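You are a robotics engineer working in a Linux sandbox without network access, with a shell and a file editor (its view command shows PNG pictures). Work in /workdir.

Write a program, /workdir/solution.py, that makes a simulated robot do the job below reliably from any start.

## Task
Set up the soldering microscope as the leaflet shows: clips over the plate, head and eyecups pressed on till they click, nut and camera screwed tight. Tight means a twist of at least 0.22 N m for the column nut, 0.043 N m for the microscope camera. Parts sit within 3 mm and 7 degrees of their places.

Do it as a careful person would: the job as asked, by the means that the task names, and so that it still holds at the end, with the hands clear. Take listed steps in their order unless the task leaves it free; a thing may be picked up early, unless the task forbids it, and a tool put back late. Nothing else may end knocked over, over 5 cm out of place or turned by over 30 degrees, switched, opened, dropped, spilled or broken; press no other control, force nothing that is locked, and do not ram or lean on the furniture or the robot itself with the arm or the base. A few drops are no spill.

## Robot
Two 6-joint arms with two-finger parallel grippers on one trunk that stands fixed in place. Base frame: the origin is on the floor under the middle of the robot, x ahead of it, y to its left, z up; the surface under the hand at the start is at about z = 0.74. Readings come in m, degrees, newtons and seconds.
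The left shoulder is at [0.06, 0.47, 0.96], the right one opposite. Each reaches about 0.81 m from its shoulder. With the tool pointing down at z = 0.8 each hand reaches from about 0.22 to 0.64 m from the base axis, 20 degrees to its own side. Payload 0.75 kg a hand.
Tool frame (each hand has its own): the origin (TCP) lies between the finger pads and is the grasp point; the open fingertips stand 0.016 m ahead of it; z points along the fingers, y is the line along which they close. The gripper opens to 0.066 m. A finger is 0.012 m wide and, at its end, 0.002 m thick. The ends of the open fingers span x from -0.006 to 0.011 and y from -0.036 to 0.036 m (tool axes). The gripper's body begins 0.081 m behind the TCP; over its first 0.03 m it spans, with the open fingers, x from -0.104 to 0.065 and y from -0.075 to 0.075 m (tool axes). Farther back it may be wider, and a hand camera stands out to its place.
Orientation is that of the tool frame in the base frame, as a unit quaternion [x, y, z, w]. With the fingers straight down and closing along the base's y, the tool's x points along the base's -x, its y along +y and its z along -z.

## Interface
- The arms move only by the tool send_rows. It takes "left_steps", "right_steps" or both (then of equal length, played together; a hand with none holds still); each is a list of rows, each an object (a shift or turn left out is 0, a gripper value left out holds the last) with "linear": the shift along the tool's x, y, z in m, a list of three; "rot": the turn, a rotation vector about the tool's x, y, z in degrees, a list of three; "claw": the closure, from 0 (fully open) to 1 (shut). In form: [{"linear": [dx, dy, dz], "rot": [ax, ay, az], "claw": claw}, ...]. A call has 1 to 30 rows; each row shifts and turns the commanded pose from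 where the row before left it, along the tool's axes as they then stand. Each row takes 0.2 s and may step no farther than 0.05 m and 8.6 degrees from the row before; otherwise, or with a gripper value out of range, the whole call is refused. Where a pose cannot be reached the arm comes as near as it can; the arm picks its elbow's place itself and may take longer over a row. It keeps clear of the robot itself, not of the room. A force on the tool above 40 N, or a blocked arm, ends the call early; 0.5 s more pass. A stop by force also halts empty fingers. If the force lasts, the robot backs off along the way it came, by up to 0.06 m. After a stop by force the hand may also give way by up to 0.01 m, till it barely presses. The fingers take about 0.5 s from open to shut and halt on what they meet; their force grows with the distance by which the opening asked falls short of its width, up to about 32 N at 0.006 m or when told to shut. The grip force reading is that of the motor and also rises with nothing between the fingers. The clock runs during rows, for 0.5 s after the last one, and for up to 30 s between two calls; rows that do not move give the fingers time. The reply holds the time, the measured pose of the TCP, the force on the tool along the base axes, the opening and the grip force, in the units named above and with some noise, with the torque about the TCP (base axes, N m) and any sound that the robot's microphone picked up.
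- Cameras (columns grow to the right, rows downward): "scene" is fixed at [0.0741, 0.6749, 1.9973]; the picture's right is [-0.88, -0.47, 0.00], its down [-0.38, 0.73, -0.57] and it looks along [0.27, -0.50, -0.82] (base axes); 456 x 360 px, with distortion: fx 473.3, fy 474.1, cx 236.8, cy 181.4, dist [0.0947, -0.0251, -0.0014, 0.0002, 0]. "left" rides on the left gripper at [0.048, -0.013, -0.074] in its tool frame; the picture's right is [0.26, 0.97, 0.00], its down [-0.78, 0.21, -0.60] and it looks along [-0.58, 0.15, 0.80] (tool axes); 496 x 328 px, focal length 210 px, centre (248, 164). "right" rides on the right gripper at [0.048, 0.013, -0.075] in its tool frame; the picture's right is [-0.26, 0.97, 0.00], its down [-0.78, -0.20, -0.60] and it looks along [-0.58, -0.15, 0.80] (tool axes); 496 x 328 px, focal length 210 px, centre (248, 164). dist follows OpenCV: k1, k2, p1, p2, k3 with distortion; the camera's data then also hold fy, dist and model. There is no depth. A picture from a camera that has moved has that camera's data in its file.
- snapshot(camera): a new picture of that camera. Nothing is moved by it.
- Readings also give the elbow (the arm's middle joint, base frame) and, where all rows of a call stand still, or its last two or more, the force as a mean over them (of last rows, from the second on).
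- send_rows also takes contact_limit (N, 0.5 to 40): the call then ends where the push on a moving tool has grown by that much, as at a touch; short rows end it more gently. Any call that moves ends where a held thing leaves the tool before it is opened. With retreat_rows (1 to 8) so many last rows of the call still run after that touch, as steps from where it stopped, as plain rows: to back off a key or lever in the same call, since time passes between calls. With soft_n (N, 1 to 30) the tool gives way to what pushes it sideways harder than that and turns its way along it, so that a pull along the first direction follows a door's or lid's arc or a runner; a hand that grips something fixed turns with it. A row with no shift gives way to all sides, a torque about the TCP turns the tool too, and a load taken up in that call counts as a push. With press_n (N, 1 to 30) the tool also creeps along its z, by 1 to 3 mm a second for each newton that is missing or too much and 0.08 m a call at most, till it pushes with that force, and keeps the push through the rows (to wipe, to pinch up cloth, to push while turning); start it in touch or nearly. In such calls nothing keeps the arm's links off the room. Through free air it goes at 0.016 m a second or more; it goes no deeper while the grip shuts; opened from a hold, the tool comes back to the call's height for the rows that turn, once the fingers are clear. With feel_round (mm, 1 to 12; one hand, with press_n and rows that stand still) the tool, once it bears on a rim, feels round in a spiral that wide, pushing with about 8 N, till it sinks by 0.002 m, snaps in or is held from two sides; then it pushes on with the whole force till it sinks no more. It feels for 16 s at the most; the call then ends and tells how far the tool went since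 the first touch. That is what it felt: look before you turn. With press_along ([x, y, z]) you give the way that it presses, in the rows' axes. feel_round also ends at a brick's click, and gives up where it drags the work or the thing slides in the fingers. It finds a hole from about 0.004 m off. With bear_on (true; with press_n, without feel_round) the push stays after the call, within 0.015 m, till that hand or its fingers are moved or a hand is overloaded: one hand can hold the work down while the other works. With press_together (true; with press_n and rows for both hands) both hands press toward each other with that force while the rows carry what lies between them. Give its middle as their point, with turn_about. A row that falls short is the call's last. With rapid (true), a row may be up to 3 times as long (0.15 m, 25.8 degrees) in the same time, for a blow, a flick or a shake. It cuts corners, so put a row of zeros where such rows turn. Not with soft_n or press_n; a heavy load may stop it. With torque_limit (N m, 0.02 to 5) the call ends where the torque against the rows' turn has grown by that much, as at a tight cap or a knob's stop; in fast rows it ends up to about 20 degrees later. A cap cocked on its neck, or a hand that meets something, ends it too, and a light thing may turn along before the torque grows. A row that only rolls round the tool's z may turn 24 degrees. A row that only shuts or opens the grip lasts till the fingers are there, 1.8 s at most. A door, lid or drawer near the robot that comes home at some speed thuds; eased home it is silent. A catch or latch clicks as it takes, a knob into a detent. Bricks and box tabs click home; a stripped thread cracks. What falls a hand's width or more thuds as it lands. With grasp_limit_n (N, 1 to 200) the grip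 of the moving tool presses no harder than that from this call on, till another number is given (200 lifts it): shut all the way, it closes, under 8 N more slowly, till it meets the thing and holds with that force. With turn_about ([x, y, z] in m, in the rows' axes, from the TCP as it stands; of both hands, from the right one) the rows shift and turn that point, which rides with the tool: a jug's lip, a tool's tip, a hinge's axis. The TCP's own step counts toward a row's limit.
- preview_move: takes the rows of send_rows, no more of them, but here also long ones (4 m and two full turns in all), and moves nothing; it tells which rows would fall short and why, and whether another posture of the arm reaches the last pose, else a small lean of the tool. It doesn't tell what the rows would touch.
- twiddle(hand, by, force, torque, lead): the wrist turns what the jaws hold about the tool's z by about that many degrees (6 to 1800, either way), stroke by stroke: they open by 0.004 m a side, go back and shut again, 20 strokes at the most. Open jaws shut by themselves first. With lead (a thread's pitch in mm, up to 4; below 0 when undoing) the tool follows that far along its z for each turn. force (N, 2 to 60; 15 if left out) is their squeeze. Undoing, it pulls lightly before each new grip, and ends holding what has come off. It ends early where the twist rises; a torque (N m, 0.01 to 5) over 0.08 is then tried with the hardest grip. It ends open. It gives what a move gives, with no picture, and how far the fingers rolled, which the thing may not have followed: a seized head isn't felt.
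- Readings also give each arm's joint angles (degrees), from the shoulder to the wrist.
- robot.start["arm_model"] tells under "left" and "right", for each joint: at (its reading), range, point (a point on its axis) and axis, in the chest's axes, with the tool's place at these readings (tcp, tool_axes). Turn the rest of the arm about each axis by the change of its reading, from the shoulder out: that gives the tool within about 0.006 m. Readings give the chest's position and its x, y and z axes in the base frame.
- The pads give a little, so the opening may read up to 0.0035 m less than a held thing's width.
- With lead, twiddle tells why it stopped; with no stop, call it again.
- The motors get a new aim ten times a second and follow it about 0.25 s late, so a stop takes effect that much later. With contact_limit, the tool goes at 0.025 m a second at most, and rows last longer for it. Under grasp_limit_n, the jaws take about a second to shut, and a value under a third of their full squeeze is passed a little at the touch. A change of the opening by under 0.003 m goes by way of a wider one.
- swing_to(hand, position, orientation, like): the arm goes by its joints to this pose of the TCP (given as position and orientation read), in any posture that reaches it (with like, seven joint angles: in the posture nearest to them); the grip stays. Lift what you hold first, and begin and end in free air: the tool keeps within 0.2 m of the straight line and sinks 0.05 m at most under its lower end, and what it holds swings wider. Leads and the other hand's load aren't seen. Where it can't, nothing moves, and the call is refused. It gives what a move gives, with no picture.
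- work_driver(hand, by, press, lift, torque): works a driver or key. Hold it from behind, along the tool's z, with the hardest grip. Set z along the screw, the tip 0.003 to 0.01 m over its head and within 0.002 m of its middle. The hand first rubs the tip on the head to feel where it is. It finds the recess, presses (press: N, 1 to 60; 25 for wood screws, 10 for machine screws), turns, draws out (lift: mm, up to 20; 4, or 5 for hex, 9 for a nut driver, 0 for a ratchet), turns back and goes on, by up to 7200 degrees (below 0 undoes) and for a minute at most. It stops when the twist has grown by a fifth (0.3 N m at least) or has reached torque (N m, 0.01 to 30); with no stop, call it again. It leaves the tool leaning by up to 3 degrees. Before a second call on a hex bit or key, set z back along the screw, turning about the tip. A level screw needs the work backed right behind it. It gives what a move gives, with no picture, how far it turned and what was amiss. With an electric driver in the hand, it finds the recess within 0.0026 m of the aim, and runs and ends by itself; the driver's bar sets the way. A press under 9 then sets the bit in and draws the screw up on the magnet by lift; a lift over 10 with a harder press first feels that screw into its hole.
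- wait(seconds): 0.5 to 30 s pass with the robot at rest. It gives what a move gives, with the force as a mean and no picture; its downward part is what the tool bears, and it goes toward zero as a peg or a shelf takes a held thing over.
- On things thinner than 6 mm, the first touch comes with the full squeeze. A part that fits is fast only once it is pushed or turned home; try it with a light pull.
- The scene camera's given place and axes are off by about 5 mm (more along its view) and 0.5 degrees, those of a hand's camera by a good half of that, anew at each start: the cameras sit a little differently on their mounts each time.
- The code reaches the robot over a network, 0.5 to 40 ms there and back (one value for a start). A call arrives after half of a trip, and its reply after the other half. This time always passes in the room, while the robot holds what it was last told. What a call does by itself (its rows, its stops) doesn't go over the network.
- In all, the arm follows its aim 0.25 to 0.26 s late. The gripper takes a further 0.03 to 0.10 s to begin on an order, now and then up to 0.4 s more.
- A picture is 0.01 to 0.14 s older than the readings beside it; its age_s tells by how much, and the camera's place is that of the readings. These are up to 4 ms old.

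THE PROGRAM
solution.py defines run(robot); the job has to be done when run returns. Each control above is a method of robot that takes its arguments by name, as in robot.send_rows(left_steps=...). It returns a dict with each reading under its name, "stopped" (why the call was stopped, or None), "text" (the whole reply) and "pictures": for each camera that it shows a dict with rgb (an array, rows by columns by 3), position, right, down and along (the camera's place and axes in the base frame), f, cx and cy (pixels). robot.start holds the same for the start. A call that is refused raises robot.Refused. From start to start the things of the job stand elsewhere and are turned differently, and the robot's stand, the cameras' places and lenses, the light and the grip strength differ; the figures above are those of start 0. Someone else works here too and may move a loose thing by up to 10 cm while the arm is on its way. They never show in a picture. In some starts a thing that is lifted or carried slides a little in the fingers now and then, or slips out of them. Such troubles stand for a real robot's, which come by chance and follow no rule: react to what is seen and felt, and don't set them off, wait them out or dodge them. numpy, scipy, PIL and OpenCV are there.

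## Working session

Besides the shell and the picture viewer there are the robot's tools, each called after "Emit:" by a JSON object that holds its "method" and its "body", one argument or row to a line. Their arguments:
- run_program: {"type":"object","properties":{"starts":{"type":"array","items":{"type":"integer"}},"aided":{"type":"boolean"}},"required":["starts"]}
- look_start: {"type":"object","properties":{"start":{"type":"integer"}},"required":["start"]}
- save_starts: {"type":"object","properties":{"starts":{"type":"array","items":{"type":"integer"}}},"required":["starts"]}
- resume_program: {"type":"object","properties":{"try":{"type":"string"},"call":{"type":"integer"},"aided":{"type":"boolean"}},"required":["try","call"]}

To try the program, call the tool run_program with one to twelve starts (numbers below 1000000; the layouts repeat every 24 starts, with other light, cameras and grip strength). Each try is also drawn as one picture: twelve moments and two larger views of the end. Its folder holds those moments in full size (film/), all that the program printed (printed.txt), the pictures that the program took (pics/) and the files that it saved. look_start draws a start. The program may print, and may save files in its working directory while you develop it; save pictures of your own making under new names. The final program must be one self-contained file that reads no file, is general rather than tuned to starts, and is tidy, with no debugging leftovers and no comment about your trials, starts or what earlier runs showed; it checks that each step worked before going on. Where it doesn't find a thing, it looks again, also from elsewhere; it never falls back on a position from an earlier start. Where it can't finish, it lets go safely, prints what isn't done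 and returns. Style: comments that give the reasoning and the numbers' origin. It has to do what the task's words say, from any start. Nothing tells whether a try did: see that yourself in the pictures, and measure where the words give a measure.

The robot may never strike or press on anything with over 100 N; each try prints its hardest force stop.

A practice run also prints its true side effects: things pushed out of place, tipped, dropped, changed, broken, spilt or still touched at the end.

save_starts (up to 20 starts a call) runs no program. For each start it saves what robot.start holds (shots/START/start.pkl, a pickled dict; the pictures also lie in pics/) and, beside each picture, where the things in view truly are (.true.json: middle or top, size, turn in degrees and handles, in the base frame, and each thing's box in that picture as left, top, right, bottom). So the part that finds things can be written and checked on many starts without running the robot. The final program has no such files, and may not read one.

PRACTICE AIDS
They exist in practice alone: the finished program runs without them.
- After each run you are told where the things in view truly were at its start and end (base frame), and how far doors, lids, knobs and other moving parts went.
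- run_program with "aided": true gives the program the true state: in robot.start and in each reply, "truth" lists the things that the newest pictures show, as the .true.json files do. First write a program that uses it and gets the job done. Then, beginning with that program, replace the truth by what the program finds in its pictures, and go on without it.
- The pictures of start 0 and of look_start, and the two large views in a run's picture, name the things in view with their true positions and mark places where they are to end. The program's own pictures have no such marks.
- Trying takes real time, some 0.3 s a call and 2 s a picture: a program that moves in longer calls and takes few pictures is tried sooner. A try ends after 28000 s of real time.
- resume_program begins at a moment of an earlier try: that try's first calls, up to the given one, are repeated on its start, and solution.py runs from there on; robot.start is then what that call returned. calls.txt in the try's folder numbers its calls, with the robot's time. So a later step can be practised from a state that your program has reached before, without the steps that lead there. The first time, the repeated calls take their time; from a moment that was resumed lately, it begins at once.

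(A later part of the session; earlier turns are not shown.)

```bash
cd /workdir; cat src/m_job*; cat build.sh go.sh res.sh x3.py
```

```text
# ---------------------------------------------------------------- the job

class Missing(Trouble):
    """A search of the whole bench has not found a part."""


MISHAPS = (Trouble, ValueError)                 # a picture with nothing in it can leave a fit without a solution


class Job:
    def __init__(self, robot):
        self.robot, self.rng, self.troubled = robot, np.random.default_rng(0), False
        self.scene = scene = Scene(np.round(robot.start["chest position"], 2))
        scene.arms = [Arm(robot, side, scene) for side in ("left", "right")]

    def survey(self):
        """Finds stand and parts; a part that is missed now is sought when its turn comes."""
        for last in (False, False, True):
            try:
                return find_parts(self.scene.kit, first_survey(self.robot, self.scene, self.rng), self.scene, self.rng, 4)
            except MISHAPS as trouble:
                if last:
                    raise
                print(f"Looking again: {trouble}.")

    def found_in_seat(self, part):
        """A part that was lost at its seat may have stayed in it, or on its rim."""
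        scene, last, results = self.scene, part.T, []
        turned = turn(EZ, heading((inv(part.seat) @ last)[:, 0]))
        tried = [last] + [part.seat @ shift(z=height) @ turned for height in (0, part.short or 6 * MM, min(part.entry, 25 * MM))]
        scene.parts.append(part)
        views = tour(scene, plan_survey(scene.arms, scene, apply(tried[1], part.skin[::16]), [], 3, (0.16, 0.24), self.rng))
        for part.T in tried:
            doubt = information(part.T, 2, (5, 5, 10), part.T[:3, :3] @ part.shape.middle)
            results.append((fit(views, scene.things, {part: doubt}, (), (7, 4, 2, 2))[part][0], part.T))
        share, part.T = max(results, key=lambda result: result[0])
        if share < 0.45:
            scene.parts.remove(part)
            part.T = last
            return False
        if part.shape is CAMERA:
            find_ring(part, views, scene)
        aside, up, tilt, _ = part.offset()
        if part.tight and aside < 2.5 * MM and tilt < 5 and -2 * MM < up < part.short + 2.5 * MM:
            part.settle(up)                     # its thread may have caught, so it is not lifted again
        return True

    def seek(self, part):
        """Looks for a part round the place where it was last seen, then over the whole bench."""
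        scene, spots = self.scene, bench_spots(self.scene)
        near = spots[np.linalg.norm((spots - part.middle)[:, :2], axis=1) < 0.14]
        for arm in scene.arms:
            if arm.opening < arm.WIDEST - 3 * MM:
                arm.grip(arm.WIDEST)
        aside, up, _, _ = part.offset()
        if aside < 25 * MM and -10 * MM < up < part.entry + 40 * MM and self.found_in_seat(part):
            return
        for places, count, rounds in ((near, 5, 2), (spots, 16, 4)):
            if len(places):
                views = tour(scene, plan_survey(scene.arms, scene, places, [], count, (0.2, 0.32), self.rng))
                if find_parts([part], views, scene, self.rng, rounds):
                    return
        raise Missing(f"the {part.name} is nowhere to be seen")

    def look_into(self, spot):
        """Finds out which of the parts that lay within 10 cm of a spot has come there."""
        scene = self.scene
        scene.looked_into.append(spot)
        near = [part for part in scene.parts if not part.mounted and np.linalg.norm((part.middle - spot)[:2]) < 0.13 + part.shape.radius]
        places = np.vstack([spot + grid((-.03, .03), (-.03, .03), [.02]), *[part.middle for part in near]])
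        views = tour(scene, plan_survey(scene.arms, scene, places, [], 6, (0.2, 0.32), self.rng))
        find_parts(near + [part for part in scene.kit if part not in scene.parts], views, scene, self.rng, 3)

    def put(self, arm, site, final):
        """Takes the held part to its seat or to a rest, lets go and checks where it stays."""
        part, placing = arm.held, Placing(arm, site, final)
        for other in self.scene.parts:          # handling one clip may swing the other
            other.done &= not other.shape is part.shape is CLIP
        placing.approach()
        if final and part.catch:
            placing.click()
        else:
            if site.exact:
                placing.enter()
            placing.lower()
        withdraw(arm)
        if not final:
            locate(arm, part)
        elif is_seated(arm, part):
            part.done = not part.tight and part.shape not in POINTERS
        else:
            raise Trouble(f"the {part.name} is not in its place")

    def step(self, part, plan, shunned):
        """Does the next thing that a part needs, whatever state it is in. Returns whether the plan asks for no more."""
        scene = self.scene
        arm = next((arm for arm in scene.arms if arm.held is not None), None)
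        if part.clicked:
            scene.parts = [other for other in scene.parts if other is not part] + [part]
            part.settle()
            part.done = True
        elif arm is not None:
            # After a mishap the same hold gets one more try; then the part is set down and looked at afresh.
            held, arm.retried = arm.held, arm.retried + 1
            if held is part and arm.retried == 1 and arm.bound_for_seat:
                self.put(arm, seat_of(scene, part), True)
            else:
                self.put(arm, release_site(scene, arm, self.rng), False)
                forget(scene, held)
        elif scene.unexplained:
            self.look_into(scene.unexplained.pop())
        elif part.mounted and part.tight:
            screw_home(scene, part)
        elif part.mounted:
            part.done = points_right(min(scene.arms, key=lambda arm: arm.parked), part, self.rng)
        elif part not in scene.parts:
            self.seek(part)
        else:
            move = plan(scene, part, self.rng, shunned)
            if move is None:
                return True
            shunned.append((move.arm, move.grasp))
            move.part.T, move.arm.bound_for_seat = move.part.T @ move.taken, move.final
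            take(scene.use(move.arm), move.part, move.grasp)
            self.put(move.arm, move.target, move.final)
            shunned.clear()
        return part.done

    def recover(self):
        """Brings both hands into free air, and finds out whether they still hold what they did."""
        scene = self.scene
        for arm in sorted(scene.arms, key=lambda arm: arm.opening < 35 * MM):
            if arm.held is not None and not arm.held.clicked:
                arm.call(self.robot.wait, seconds=1)
                try:
                    check_hold(arm, {}, 2)
                    lift_clear(arm)
                except Lost:
                    arm.grip(arm.WIDEST / 2)
            elif arm.engaged is not None:
                withdraw(arm)

    def look_again(self, part):
        """After repeated mishaps nothing is taken for granted: the stand may have slid, and a loose part is sought anew."""
        scene, stand = self.scene, self.scene.stand
        if any(arm.held is not None for arm in scene.arms):
            return
        views = tour(scene, plan_survey(scene.arms, scene, apply(stand.T, grid((-.09, .09), (-.07, .07), [.02])), [], 4,
                                        (0.26, 0.33), self.rng))
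        for view in views:
            view.arm.expect(view)
        find_stand(scene, views, scene.things)
        if part in scene.parts and not part.mounted:
            forget(scene, part)

    def pursue(self, part, plan, steps):
        """Works on a part for so many steps at most. Each mishap is followed by a fresh start from what is seen."""
        shunned, mishaps = [], 0
        while steps > 0:
            steps -= 1
            try:
                if self.troubled:
                    self.recover()
                    if mishaps and mishaps % 3 == 0:
                        self.look_again(part)
                self.troubled = False
                if self.step(part, plan, shunned):
                    return
            except MISHAPS as trouble:
                self.troubled, mishaps = True, mishaps + 1
                steps -= 6 * isinstance(trouble, Missing)           # such a search takes as long as seven other steps
                print(f"Trying again: {trouble}.")

    def assemble(self):
        for part in self.scene.parts[:]:
            self.pursue(part, fetching, 6)
        for _ in range(len(self.scene.kit) + 8):            # a clip's turn may come more than once
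            for part in [part for part in self.scene.kit if not part.done][:1]:
                self.pursue(part, next_move, 30)
                if not part.done:
                    raise Trouble(f"the {part.name} cannot be brought to its place")

    def leave(self):
        """Lets go of everything where it can stay, and takes the hands clear, far out to the sides."""
        for arm in self.scene.arms:
            arm.parking[0] *= 3
        for _ in range(4):
            try:
                self.recover()
                for arm in self.scene.arms:
                    if arm.held is not None:
                        self.put(arm, release_site(self.scene, arm, self.rng), False)
                return self.scene.use(None)
            except MISHAPS as trouble:
                print(f"While leaving: {trouble}.")


def run(robot):
    job = Job(robot)
    try:
        job.survey()
        job.assemble()
    except MISHAPS as trouble:
        print(f"Giving up: {trouble}.")
    job.leave()
    left = [part.name for part in job.scene.kit if not part.done]
    print("Not done: " + ", ".join(left) + "." if left else "The microscope is set up.")
#!/bin/bash
# build.sh [extra files]: solution = src + extras
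python - <<'P'
import glob
open('solution.py','w').write('\n\n\n'.join(open(f).read().strip('\n') for f in sorted(glob.glob('src/*.py')))+'\n')
P
for f in "$@"; do echo >> solution.py; cat $f >> solution.py; done
python -m py_compile solution.py && wc -l solution.py
#!/bin/bash
# go.sh driver.py 'RESUME expr' 'STEPS expr'
./build.sh dbg_common.py dbg.py $1 && printf "\nRESUME=$2\nSTEPS=$3\n" >> solution.py
#!/bin/bash
# res.sh driver try call steps
./go.sh $1 "'/workdir/runs/$2/ck_$3.pkl'" "$4"
def run(robot):
    job=begin(robot,RESUME)
    try:
        if not RESUME:
            job.survey(); say('survey',len(job.scene.parts)); checkpoint(job,'survey')
        if len(STEPS) and STEPS[0]==0:
            for p in job.scene.parts[:]: job.pursue(p,fetching,6)
            checkpoint(job,'fetched')
        for _ in range(24):
            L=[job.kit[k] for k in STEPS if not job.kit[k].done]
            if not L: break
            p=L[0]; job.pursue(p,next_move,30)
            if not p.done: say('GIVEN UP',p.name); break
            flush_images(); checkpoint(job,p.name)
        job.leave()
    except Exception: say(traceback.format_exc()[-400:])
    flush_images(); report(job); say('END',[p.name for p in job.kit if not p.done],f"real {time.time()-DBG['t0']:.0f}s cpu {time.process_time():.0f}s")
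```

```bash
cd /workdir; cat src/da_kit.py src/k_skills.py
```

```text
# ---------------------------------------------------------------- the leaflet's steps

def about(height, axis, degrees):
    return at(z=height) @ turn(axis, degrees) @ at(z=-height)


ANY_SIDE, SQUARE = range(0, 360, 15), (0, 90, 180, 270)
PAD_MIDDLE, FINGERTIP = 3, 16.2                 # the pads' middle along the tool's x and their end along its z, mm
MAKESHIFT = 10                                  # the rank of a grasp that is too unsure for seating a part
LEANS = np.r_[-165:-60:15, -60:61:10, 75:181:15, -45, 45]


class Part(Thing):
    """A loose part and how it is mounted. Lengths are given in mm.

    key:     the colour by which it is looked for
    mass:    in kg, from the arm's sag under it
    seat:    the thing that takes it, and its pose there
    entry:   how far above that pose it first meets its seat
    width:   what the fingers close on
    grips:   points (x, z) to pinch it at, each with the fingertips' reach past that point and, where the part
             is thinner there, its width; the best first
    sides:   the directions in which the fingers can lean
    makeshifts: grasps that only serve to carry it to a rest, each as a grip with its width, side and roll
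    spins:   turns about its axis that change nothing; `flip`: a turn over that changes nothing
    twins:   poses that a picture may confuse with the true one
    short:   how far above its place it stops until it is pressed or screwed home
    tight:   the twist in N m that it is to be screwed to
    catch:   the greatest push in N that it may need to click home
    """

    def __init__(self, name, shape, key, mass, seat, entry, width, grips, sides=(0,), makeshifts=(), spins=(0,), flip=None,
                 twins=(), short=0.0, tight=None, catch=0):
        super().__init__(shape, np.eye(4), name)
        self.key, (self.parent, self.on_parent), self.entry, self.width = key, seat, entry * MM, width * MM
        self.mass, self.spins, self.flip, self.twins = mass, turns(EZ, spins), flip, np.array(twins)
        self.short, self.tight, self.catch, self.round = short * MM, tight, catch, len(spins) > 4
        self.skin, self.clicked, self.done = shape.surface(80)[0], False, False
        self.radius = np.linalg.norm(self.skin[:, :2], axis=1).max()
        self.grasps = self.admitted([Grasp(self, rank, lean, *(*grip, width)[:4], side)
                                     for rank, grip in enumerate(grips) for side in sides for lean in LEANS]
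                                    + [Grasp(self, MAKESHIFT, lean, *grip) for grip in makeshifts for lean in LEANS])

    @property
    def seat(self):
        return self.parent.T @ self.on_parent

    @property
    def mounted(self):
        return self.base is not None

    def offset(self):
        """How far it is from its seat: aside and up in m, tilted and turned in degrees."""
        D = inv(self.seat) @ self.T
        if self.flip is not None and D[2, 2] < 0:
            D = D @ self.flip
        turned = 0 if self.round else wrap(heading(D[:, 0]), 360 / len(self.spins))
        return np.hypot(*D[:2, 3]), D[2, 3], angle_between(D[:3, 2], EZ), turned

    def settle(self, height=0.0):
        """A seat fixes place and tilt better than a picture does; only the turn about the axis is kept as seen."""
        turned = 0 if self.shape is ZOOM else heading((inv(self.seat) @ self.T)[:, 0])      # a key holds the zoom body
        self.T = self.seat @ shift(z=height) @ turn(EZ, turned)
        self.fasten(self.parent)

    def admitted(self, grasps):
        """Those grasps in which the fingers, shut or open, meet the part with their pads alone."""
        skin = self.shape.surface(500)[0]
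        x, y, z = np.moveaxis(carry(np.linalg.inv([grasp.T for grasp in grasps]), skin) / MM, -1, 0)
        left, right, inner, outer = (np.interp(z, FINGER_SECTIONS[:, 0], column) for column in FINGER_SECTIONS.T[1:])
        beyond = np.abs(y) - np.array([[grasp.width] for grasp in grasps]) / MM / 2
        swept = (z < FINGERTIP + 1) & (x > left - 0.5) & (x < right + 0.5) & (beyond > inner + 0.6) & (beyond < outer + 8)
        return [grasp for grasp, bad in zip(grasps, swept.any(1) | (z < -70).any(1)) if not bad]


class Grasp:
    """The tool's pose in a part's axes. The fingers close across the part's axis, unless rolled, and lean from it.
    They open beyond `span`, and read between `least` and `width` once shut, since the pads give up to 3.5 mm.
    A square that is taken askew may `swing` flat between them."""

    def __init__(self, part, rank, lean, x, z, reach, width, side, roll=0):
        self.rank, self.lean, self.side, self.pinch, self.width = rank, lean, side, np.array([x, 0, z]) * MM, width * MM
        self.least = max(min(self.width, part.width) - 5 * MM, MM) if width > 3.5 else -np.inf
        self.span, self.swing = max(self.width, part.width), wrap(side, 90) * (rank == MAKESHIFT)
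        self.T = at(x, 0, z) @ turn(EX, roll) @ turn(EZ, side) @ turn(EY, 180 - lean) @ at(-PAD_MIDDLE, 0, reach - FINGERTIP)
        self.cost = 0.7 * rank + min(abs(lean) / 25, 2 + abs(lean) / 90) + 5 * abs(self.swing) * part.radius


def askew(z, reach, width, sides=range(15, 90, 15)):
    """Grasps on a square toward its corners, whose radius is 3 mm."""
    return [(0, z, reach, (width - 6) * np.sqrt(2) * np.cos((side % 90 - 45) * DEG) + 6, side) for side in sides]


def kit(stand):
    """The parts in the leaflet's order."""
    def column(height):
        return stand, at(65, 0, height)

    def clip(y):
        leaf = turn(EZ, heading((-25, -y)))     # from its hole toward the plate's middle
        return Part("stage clip", CLIP, STEEL, 0.01, (stand, at(-15, y, 10.4) @ leaf), 9.4, 13, [(0, 27, 2.5), (0, 5.5, 3, 4.8)],
                    ANY_SIDE, [(22, 19.8, 3, 0.8, 0, roll) for roll in (90, -90)], twins=[about(19.8, EX, 180)])

    def eyepiece(mouth):
        return Part("eyepiece", EYEPIECE, BLACK, 0.06, (head, mouth @ at(z=-21)), 21, 29.8, [(0, 33, 6), (0, 35, 4)],
                    spins=ANY_SIDE, twins=[about(32, EX, 180)])

    def cup(under):
        return Part("eyecup", CUP, GREEN, 0.01, (under, at(z=42.9)), 7.1, 35.4, [(0, 9, 4), (0, 10.5, 3)],
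                    spins=ANY_SIDE, twins=[about(7.8, EX, 180)], short=2.5, catch=13)

    plate = Part("stage plate", PLATE, BLUE, 0.03, (stand, at(-40, 0, 19.8)), 2.4, 60, [(0, 7, 2.5), (0, 7.5, 1.5)],
                 spins=ANY_SIDE, flip=about(5, EX, 180))
    spacer = Part("long spacer", SPACER, BLACK, 0.05, column(33.8), 136.2, 34, [(0, 62, 8), (0, 50, 8), (0, 37, 8)],
                  makeshifts=askew(62, 8, 34), spins=SQUARE, flip=about(37.5, EX, 180))
    arm = Part("focus arm", ARM, BLACK, 0.2, column(108.8), 61.2, 44.6, [(-10, 40, 8), (-5, 38, 8), (0, 30, 8)], (0, 180),
               askew(49.5, 2, 44.6, grid((90, 270), (-30, -15, 0, 15, 30)).sum(1)))
    collar = Part("red collar", COLLAR, RED, 0.01, column(158.8), 11.2, 34.2, [(0, 7, 3), (0, 8.5, 2)],
                  makeshifts=askew(7, 3, 34.2), spins=SQUARE, flip=about(6.1, EX, 180))
    nut = Part("column nut", NUT, BLACK, 0.02, column(170.8), 13.7, 37.4, [(0, 10.5, 3.5), (0, 12, 2.5)],
               spins=ANY_SIDE, short=8, tight=0.22)
    light = Part("ring light", LIGHT, YELLOW, 0.04, (arm, at(-105, 0, -6.1)), 19.5, 58.8, [(0, 25, 2.5), (0, 26, 1.5)], spins=ANY_SIDE)
    zoom = Part("zoom body", ZOOM, BLACK, 0.2, (arm, at(-105, 0, -10.8)), 33.7, 57, [(0, 57, 6), (0, 66, 8)], ANY_SIDE)
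    # Screwing the camera on takes up the play of key and column, 3 degrees clockwise; a third of that is allowed for.
    head = Part("microscope head", HEAD, BLACK, 0.15, (zoom, at(z=82.3) @ turn(EZ, 1)), 8, 29.6,
                [(11, 50, 8), (11, 53, 5)], ANY_SIDE, short=5, catch=24)
    eyepieces = [eyepiece(mouth) for mouth in EYE_TUBES]
    adapter = Part("camera adapter", ADAPTER, NAVY, 0.05, (head, at(11, 0, 37.4)), 21, 29.8, [(0, 38, 8), (0, 41, 4)],
                   spins=ANY_SIDE, twins=[about(35.7, EX, 180)])
    camera = Part("microscope camera", CAMERA, RED, 0.08, (adapter, at(z=51.4)), 4.9, 39.2, [(0, 27, 8)],
                  makeshifts=askew(29, 8, 39.2), spins=SQUARE, short=2.4, tight=0.043,
                  twins=[about(25.3, *way) for way in ((EX, 90), (EX, -90), (EY, 90), (EY, -90), (EX, 180))])
    return [plate, clip(50), clip(-50), spacer, arm, collar, nut, light, zoom, head,
            *eyepieces, *map(cup, eyepieces), adapter, camera]


# ---------------------------------------------------------------- taking a part up

class Lost(Trouble):
    """A part is not where it was believed to be."""


def measure_hold(arm, view, slid):
    """Fits the held part to a picture; `slid` scales how far it may have moved in the fingers. Unless that fit convinces,
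    others begin farther off; the less likely their pose, the more of the part's edges they must find."""
    part, in_hand = arm.held, Thing(arm.held.shape, inv(arm.cal.mount) @ arm.hold)
    before, pinch = in_hand.T, inv(arm.cal.mount) @ pose(None, apply(arm.hold, arm.grasp.pinch))
    things, units = [thing for thing in arm.scene.things if thing is not part], np.repeat([MM, DEG], 3)
    # The pads fix it across them, and it turns most easily about the line between them.
    doubt = np.array([slid, 0.4, slid, 0.5 + 0.7 * slid, 2.5 * slid, 0.5 + 0.7 * slid])
    if part.shape is CLIP and abs(unit(in_hand.middle) @ before[:3, 2]) < 0.3:
        in_hand.shape = POINTERS[CLIP][0]       # edge on, the leaf blurs into a line too thick for it
    view.near.append(in_hand)

    def judged(T, reaches):
        in_hand.T = T
        prior = information(pinch, doubt[:3], doubt[3:], T[:3, :3] @ arm.grasp.pinch)
        share, count = fit([view], things, {in_hand: prior}, (), reaches)[in_hand]
        off = difference(inv(pinch) @ in_hand.T @ inv(before) @ pinch, np.eye(4)) / (doubt * units)
        return (share - 0.3) * count / (count + 30) - 0.04 * np.log1p(off @ off), (share, count), in_hand.T

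    results = [judged(before, (4, 2, 2))]
    share = results[0][1][0]
    for pitch in (0, -10, 10, -22, 22) * int(share < 0.75) + (-35, 35, -48, 48) * int(share < 0.55 and slid >= 1):
        in_hand.T = pinch @ turn(EY, pitch) @ inv(pinch) @ before
        outline, steps = Outline(view, things, [in_hand], most=100), arm.rng.normal(size=(300, 6)) * [2, 0.5, 2, 2.5, 4, 2.5] * units
        motions = pinch @ poses(Rotation.from_rotvec(steps[:, 3:]).as_matrix(), steps[:, :3]) @ inv(pinch)
        if len(outline.uv) >= 10:
            results.append(judged(motions[edge_scores(view, outline, motions).argmax()] @ in_hand.T, (3, 2)))
    _, found, in_hand.T = max(results, key=lambda result: result[0])
    in_hand.shape, arm.hold = part.shape, arm.cal.mount @ in_hand.T
    return found


def find_stand(scene, views, things):
    """The stand is loose on the board. Seeks it where it was and farther off, and returns the share of its edges then found."""
    stand, before, results = scene.stand, scene.stand.T, []
    marks, doubt = scene.marks + [part for part in scene.parts if part.mounted], information(before, (15, 15, 0.01), (0.01, 0.01, 8))
    for reaches in ((5, 3, 2), (28, 16, 8, 4, 2)):
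        stand.T = before
        results.append((fit(views, things, {stand: doubt}, marks, reaches)[stand][0], stand.T))
    stand.T = max(results, key=lambda result: result[0])[1]
    return max(share for share, _ in results)


def observe(arm, loose, earlier=(), slid=1.0, reaches=(5, 3, 2)):
    """Takes a picture and fits the held part, the camera and the loose things to it.
    Returns the view and the share of edges found of each thing."""
    scene, view, part = arm.scene, arm.look(), arm.held
    info, view.info = view.info / 2, None
    found = {} if part is None else {part: measure_hold(arm, view, slid)}
    # Work shifts the stand on the board and swings the focus arm on its column, each with all that it bears.
    bases = {scene.stand: information(scene.stand.T, (0.3, 0.3, 0.01), (0.01, 0.01, 0.15))}
    bases.update({thing: information(thing.T, 0.05, (0.03, 0.03, 0.3)) for thing in scene.parts if thing.shape is ARM and thing.mounted})
    view.info, marks = info, scene.marks + [thing for thing in scene.parts if thing.mounted]
    things = [thing for thing in scene.things if thing is not part]
    found.update(fit([*earlier, view], things, {**bases, **loose}, marks, reaches))
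    share, count = found[scene.stand]
    if count > 100 and share < 0.35 and find_stand(scene, [view], things) > share + 0.25:
        raise Trouble("the stand has slid")
    arm.local = view.T @ inv(arm.cal.tool(view.q) @ arm.cal.mount)
    if part is not None:
        part.T = arm.tool() @ arm.hold
    return view, found


def check_ground(scene, view, part):
    """Others move things here. A patch near the work that no known part explains ends the step, unless it was
    looked into before. Shadows make dark patches of up to 4 cm2, and glare white ones of up to 20."""
    votes, depth = evidence(view, scene)
    for colour, least in enumerate([22e-4] + [6e-4] * 6):
        rows, columns = np.nonzero(cv2.morphologyEx(np.uint8((votes[..., colour] > 0.5) & (depth > 0)), cv2.MORPH_OPEN, np.ones((9, 9))))
        points = apply(view.T, view.rays(np.c_[columns, rows]) * depth[rows, columns, None])
        near = np.linalg.norm((points - part.middle)[:, :2], axis=1) < 0.11
        for spot in scene.looked_into + scene.unexplained:
            near &= np.linalg.norm(points - spot, axis=1) > 0.06
        if ((depth[rows, columns][near] / view.f) ** 2).sum() > least:
            scene.unexplained.append(points[near].mean(0))
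            raise Trouble(f"something has been put beside the {part.name}")


def forget(scene, part):
    scene.parts.remove(part)
    part.fasten(None)


def lose(scene, part, how):
    forget(scene, part)
    return Lost(f"the {part.name} {how}")


def sight(arm, part, shift_mm, turn_deg, reaches, earlier=()):
    """Fits a part that may be off by so much: along its lie, across it and upright. Returns the view and the share of its edges found."""
    doubt = information(turn(EZ, heading(part.T[:3, 2])), shift_mm, turn_deg, part.T[:3, :3] @ part.shape.middle)
    view, found = observe(arm, {part: doubt}, earlier, reaches=reaches)
    return view, found[part][0]


def likely_poses(part, scene):
    """Where a loose part may be and how far off, the likeliest first. Looks from one side tell little of height and tilt,
    least of all for a clip, whose end mirrors the table; so what lies about flat is first taken to lie quite flat."""
    near, flat, clip = (7, 4, 2, 2), levelled(part, scene), part.shape is CLIP
    aside, up, tilt, turned = part.offset()
    if clip and aside < 4 * MM and abs(up) < 5 * MM and tilt < 15:          # in its hole; a wide search would end on its shadow
        return [(part.seat @ turn(EZ, turned), 1.2, (3, 3, 8), near), (part.T, 1.5, 5, near)]
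    options = [(part.T, 2, (5, 1.5, 5) if clip else 5, near), (part.T, 6, 12, (16, 10, 5, 3, 2))]
< truncated lines 249-294 >
....gaps(q, arm.opening) > 18 * MM]
    rays = unit((arm.cal.tool(q) @ arm.cal.mount)[:, :3, 3] - spot)
    in_view = scene.clearance(spot + rays[:, None] * np.arange(12, 100, 8)[:, None] * MM, 0) > 2 * MM
    merit, votes = in_view + rays[:, 2] - 0.1 * np.abs(q - arm.q).max(1), np.zeros(180)
    for _ in range(min(4, len(q))):
        best = merit.argmax()
        merit -= (rays @ rays[best]) ** 30
        try:
            arm.travel(q[best])
        except NoWay:
            continue
        votes += pointer_votes(part, [observe(arm, {})[0]], scene)
        if votes.max() > 0.4:
            break
    repoint(part, votes, -1)
    if abs(part.offset()[3]) > (3.5 if part.shape is CLIP else 12) or part.shape is CLIP and votes.max() < 0.28 and votes[0] < 0:
        part.fasten(None)
    else:
        part.settle()
    return part.mounted


def is_seated(arm, part):
    """Whether a part that was let go sits in its place. One picture tells little of depth and tilt, so a
    free fit that strays still counts if the part fits the picture about as well in its seat, or has clicked."""
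    height = part.short if part.tight else 0
    freely = sight(arm, part, 2, 4, (7, 4, 2, 2))[1]
    seen, (aside, up, tilt, _) = part.T, part.offset()
    part.settle(height)
    if not (freely > 0.45 and aside < 2.5 * MM and abs(up - height) < 2.5 * MM and tilt < 5):
        if sight(arm, part, 0.8, (1, 1, 3), (4, 2, 2))[1] < max(freely - 0.2, 0.4) and not part.clicked:
            part.fasten(None)
            part.T = seen
            locate(arm, part)
            return False
        part.settle(height)
    return True


def widest_opening(arm, part, tools):
    """How far the fingers can be open at these poses without coming much nearer to the part's neighbours, and the gap then left."""
    q, openings = arm.angles(np.array(tools)), np.minimum(arm.grasp.span + np.array([60, 24, 16, 12, 9]) * MM, arm.WIDEST)
    if np.isnan(q).any():
        raise NoWay(f"the {arm.side} arm does not reach the {part.name}")
    gaps = np.array([arm.gaps(q, opening, skip=[part], tips=2 * MM).min() for opening in openings])
    return openings[np.argmax(gaps >= min(gaps.max() - 0.5 * MM, 8 * MM))], gaps.max()


def close_in(arm, part, aim, opening=None):
    """Brings the open fingers round a part, to the pose that `aim` gives for where it is seen."""
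    def tool(back):
        tips = apply(aim(), hand_balls(arm.grasp.span)[:, :3])
        low = (tips[:, 2] - arm.scene.ground(tips)).min()
        return moved(aim(), max(1 * MM - low, 0) * EZ) @ at(z=-back)

    def look(*earlier):
        planned = apply(part.T, part.skin)
        view = locate(arm, part, earlier)
        if np.linalg.norm(apply(part.T, part.skin) - planned, axis=1).max() > 9 * MM and not (earlier and part.mounted):
            raise Trouble(f"the {part.name} lies otherwise than it seemed to")
        return view

    wide = opening or widest_opening(arm, part, [tool(45), tool(20)])[0]
    if wide < arm.opening - 3 * MM:
        arm.grip(wide)
    arm.travel(tool(45))
    if wide > arm.opening + 3 * MM:
        arm.grip(wide)
    first = look()
    if not part.mounted:
        check_ground(arm.scene, first, part)
    arm.engaged = part
    arm.line(tool(20), 8 * MM)
    look(first)
    if not opening:
        opening, gap = widest_opening(arm, part, [tool(10), aim()])
        if gap < 0.5 * MM:
            raise Trouble(f"there is no room for the fingers beside the {part.name}")
        opening = min(opening, arm.grasp.span + 24 * MM)
    if opening < arm.opening - 3 * MM:
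        arm.grip(opening)
    if arm.reach(tool(8), 5 * MM) > 5 * MM:
        raise Trouble(f"something bars the way to the {part.name}")
    miss = arm.reach(tool(0), 3 * MM)
    above = arm.tool()[2, 3] - tool(0)[2, 3]
    if miss > 2 * MM and 0 < above < 2 * MM:            # a fingertip drags on the ground: once more, a little higher
        arm.line(moved(arm.tool(), 3 * MM * EZ), 3 * MM, free=False)
        miss = arm.reach(moved(tool(0), (above + 0.7 * MM) * EZ), 3 * MM)
    if miss > 3.5 * MM:
        raise Trouble(f"the fingers do not get round the {part.name}")


def withdraw(arm):
    """Opens the fingers and backs them away from a part."""
    part, here = arm.engaged, arm.tool()
    opening = min(widest_opening(arm, part, [here])[0], arm.grasp.span + 16 * MM)
    arm.held = None
    if arm.opening < opening - 2 * MM:
        arm.grip(opening)
    arm.slack.forget(1)
    arm.engaged = None
    if abs((inv(here) @ arm.tool())[1, 3]) > (opening - arm.grasp.span) / 2 - 1.5 * MM:
        arm.retreat(here @ at(z=-1), 2 * MM, free=False)    # the freed hand has sprung aside, and a finger would drag the part
    arm.retreat(here @ at(z=-12), 4 * MM, free=False)
    arm.retreat(here @ at(z=-40), 12 * MM)


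def take(arm, part, grasp):
    """Grasps a part and lifts it clear."""
    arm.grasp = grasp
    close_in(arm, part, lambda: part.T @ grasp.T)
    # Closing centres the part between the pads and squares it to them; along them it stays as it was.
    seen = difference(inv(arm.tool()) @ part.T @ pose(None, grasp.pinch), inv(grasp.T) @ pose(None, grasp.pinch))
    hold = twist(inv(grasp.T) @ pose(None, grasp.pinch), seen * [1, 0, 1, 0, 1, 0]) @ pose(None, -grasp.pinch)
    arm.grip(0)
    if not grasp.least < arm.opening < grasp.width + 2.5 * MM:
        raise Trouble(f"the fingers missed the {part.name}")
    if arm.opening < part.width + MM:
        hold = hold @ turn(EZ, grasp.swing)
    arm.held, arm.hold, arm.source, arm.retried = part, hold, part.T, 0
    arm.slack.forget(1)
    lift_clear(arm)
    check_hold(arm, {}, 1.5)


def lift_clear(arm):
    """Draws the held part out of its seat, or up from the bench and from what holds it there."""
    part = arm.held
    aside, up, tilt, _ = part.offset()
    if aside < 8 * MM and tilt < 20 and -5 * MM < up < part.entry + 10 * MM:
        arm.retreat(moved(arm.tool(), (part.entry + 20 * MM - up) * part.seat[:3, 2]), 5 * MM, free=False)
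    elif apply(part.T, part.skin)[:, 2].min() < TABLE_Z + 35 * MM:
        arm.hoist(30 * MM)


def check_hold(arm, loose, slid):
    """Makes sure that the part is still in the fingers, and measures how. Returns the view."""
    part = arm.held
    if arm.opening <= max(arm.grasp.least - 2 * MM, min(arm.grasp.least, MM)):
        arm.held = arm.engaged = None
        raise lose(arm.scene, part, "slipped out of the fingers")
    return observe(arm, loose, slid=slid, reaches=(6, 3, 2))[0]


# ---------------------------------------------------------------- putting it in its place

class Placing:
    """A held part on its way into a seat or onto a rest. Heights are measured from there along the way in."""

    def __init__(self, arm, site, final):
        self.arm, self.part, self.site, self.final = arm, arm.held, site, final
        self.parent = self.part.parent if final else arm.scene.stand
        self.entry, self.short = site.entry, self.part.short * final
        costs = site.rate(arm, site.T @ site.variants @ inv(arm.hold), arm.grasp.span)
        if costs.min() == np.inf:
            raise NoWay(f"as it is held, the {self.part.name} cannot be put there")
        self.on_parent = inv(self.parent.T) @ site.T @ site.variants[costs.argmin()]
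        self.way_on_parent = self.parent.T[:3, :3].T @ site.way

    @property
    def goal(self):
        return self.parent.T @ self.on_parent

    @property
    def way(self):
        return self.parent.T[:3, :3] @ self.way_on_parent

    @property
    def height(self):
        return (self.part.T[:3, 3] - self.goal[:3, 3]) @ self.way

    def tool(self, height, aside=(0, 0), spin=0):
        return moved(self.goal @ shift(*aside) @ turn(EZ, spin), height * self.way) @ inv(self.arm.hold)

    def look(self, slid):
        """Higher up, the play of the seats below adds up; the part that takes this one is fitted within that play.
        A part that has swung in the fingers asks for another pose of the hand, which must be free too."""
        arm, parent, loose = self.arm, self.parent, {}
        if parent.shape not in (STAND, ARM):
            parent.settle()
            loose = {parent: information(parent.T, (0.7, 0.7, 0.4), (0.4, 0.4, 1), parent.T[:3, :3] @ parent.shape.middle)}
        view, q = check_hold(arm, loose, slid), arm.angles(self.tool(self.short))
        if arm.room(q) > 0 and arm.gaps(q[None], arm.opening, skip=[self.part], tips=3 * MM)[0] < -3 * MM and not self.part.clicked:
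            raise NoWay(f"as it is held now, the {self.part.name} leaves no room for the hand")
        return view

    def approach(self):
        self.arm.travel(self.tool(self.entry + 22 * MM))
        view = self.look(1.5)
        if not self.final:
            check_ground(self.arm.scene, view, self.part)
        self.arm.line(self.tool(self.entry + 9 * MM), 5 * MM)
        self.look(0.5)

    def touch(self):
        self.arm.line(self.tool(self.entry + 3.5 * MM), 2.5 * MM)
        self.arm.line(self.tool(self.entry - 5.5 * MM), 2 * MM, free=False)

    def enter(self):
        """Lowers the part past the seat's mouth. On the rim it is stirred; if that fails, it is lifted and aimed anew."""
        arm, inside = self.arm, max(self.entry - 2.8 * MM, self.short + 1.0 * MM)
        for attempt in range(5):
            self.touch()
            if self.height > inside:
                self.stir(3 + attempt / 2, (2 + attempt / 2) * MM)
            if self.height < inside:
                return
            arm.line(self.tool(self.entry + 9 * MM), 4 * MM, free=False)
            self.look(1)
        raise Trouble(f"the {self.part.name} does not go in")

    def find_slot(self):
        """A key that the fingers hide may be some degrees off. It meets its slot's rim 5.6 mm up, and twisting
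        to and fro there finds the slot from 4 degrees away; that is tried farther and farther to both sides."""
        for change in np.diff([0, 0, 0, -5, 5, -10, 10, 0]):
            self.arm.hold = self.arm.hold @ turn(EZ, -change)
            for height in (9.5 * MM, -1.5 * MM):
                self.arm.line(self.tool(height), 3 * MM, free=False)
            if self.height > 2.5 * MM:
                self.stir(3, 1.3 * MM, 3.5)
                self.arm.line(self.tool(-2 * MM), 3 * MM, free=False)
                self.look(1)
            if self.height < 2.5 * MM:
                return
        raise Trouble(f"the key of the {self.part.name} does not find its slot")

    def lower(self):
        """Slides the part down until it stops. At a rest the fingertips may meet the ground a few mm before the part does.
        One that was pressed beside its seat has swung aside in the fingers."""
        arm, near_enough = self.arm, np.clip(self.entry / 5, 2 * MM, 4 * MM) if self.final else 5 * MM
        if self.height > self.short + 14 * MM:
            arm.line(self.tool(self.short + 9 * MM), 8 * MM, free=False)
        if self.final and self.part.shape is ZOOM:
            self.look(0.7)
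            self.find_slot()
        arm.line(self.tool(self.short - 3 * MM), 3 * MM, free=False)
        for attempt in range(4):
            self.look(1)
            if self.site.exact and angle_between(self.part.T[:3, 2], self.goal[:3, 2]) > 13:
                break
            if self.final and self.part.tight and self.height < self.short - 2.2 * MM:
                raise Trouble(f"the {self.part.name} sinks deeper than its thread would let it")
            if self.height < self.short + near_enough:
                return
            self.stir(3 + attempt, (1 + attempt) * MM, 0 if self.part.round else 3 + attempt)
            arm.line(self.tool(max(self.height - 9 * MM, self.short - 3 * MM)), 3 * MM, free=False)
        raise Trouble(f"the {self.part.name} sticks")

    def stir(self, newtons, radius, spin=0.0, turns=2):
        """Presses while the hand circles about the aim and twists to and fro; the soft arm lets the seat guide the part."""
        u = np.arange(1, 7 * turns + 2) / (7 * turns + 1)
        swell, angle = np.minimum(1, 2.5 * np.sin(np.pi * u)), 2 * np.pi * turns * u
        path = self.arm.angles(np.array([self.tool(self.height, k * radius * np.array([np.cos(a), np.sin(a)]), k * spin * np.sin(1.5 * a))
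                                         for k, a in zip(swell, angle)]))
        if np.isnan(path).any():
            raise NoWay(f"the {self.arm.side} arm does not reach that far")
        self.arm.play(path, push=self.arm.torque(path, -newtons * self.way, np.zeros(3)), free=False)

    def press(self):
        """Presses harder and harder until the catch is heard. The force's line meets that between the pads,
        or the part would swing about it; and each step takes back what the soft wrist has strayed, or it would tip the part."""
        arm, start, strayed = self.arm, self.arm.tool(), 0
        across = unit(np.cross(start[:3, 1], self.part.T[:3, :3] @ arm.grasp.pinch))
        way = self.way - (self.way @ across) * across
        for newtons in (5, 9, 13, 16, 19, 21, 23, 24):
            astray = arm.q - arm.angles(moved(start, (arm.tool() - start)[:3, 3] @ self.way * self.way))
            if self.part.clicked or newtons > self.part.catch or not np.linalg.norm(arm.chain.jacobian(arm.q)[:3] @ astray) < 8 * MM:
                return
            strayed, path = strayed + astray, np.tile(arm.q, (6, 1))
            arm.play(path, arm.torque(path, -newtons * way, np.zeros(3)) - STIFFNESS * (strayed + astray), free=False)

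    def square(self):
        """Turns the part to its direction. It may roll between the pads, so each go is followed by a look."""
        for _ in range(4):
            if abs(self.part.offset()[3]) > 1.3:
                self.stir(1, 0, turns=1)
                self.look(3)

    def click(self):
        """Sets the part on its catch and presses it home. From the rim it would slide off, so there it is stirred or aimed anew."""
        arm, part = self.arm, self.part

        def on_rim():                           # a picture may err by a mm, so the test gets milder
            return not part.clicked and self.height > self.entry - (1.3 - 0.3 * attempt) * MM

        for attempt in range(5):
            self.touch()
            self.look(0.7)
            for _ in range(2):
                if on_rim():
                    self.stir(2, (2 + attempt / 2) * MM)
                    self.look(2)
            if not on_rim():
                self.square()
                if not part.clicked:
                    self.stir(2, 0, turns=1)
                self.press()
                self.stir(1, 0, turns=1)
                self.look(2)
                aside, up, tilt, _ = part.offset()
                if part.clicked or aside < 3 * MM and -3 * MM < up < 0.5 * MM and tilt < 5 and attempt:
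                    return self.square()
            arm.line(self.tool(self.entry + 9 * MM), 4 * MM, free=False)
            self.look(1.5)
        raise Trouble(f"the {part.name} does not click")
```

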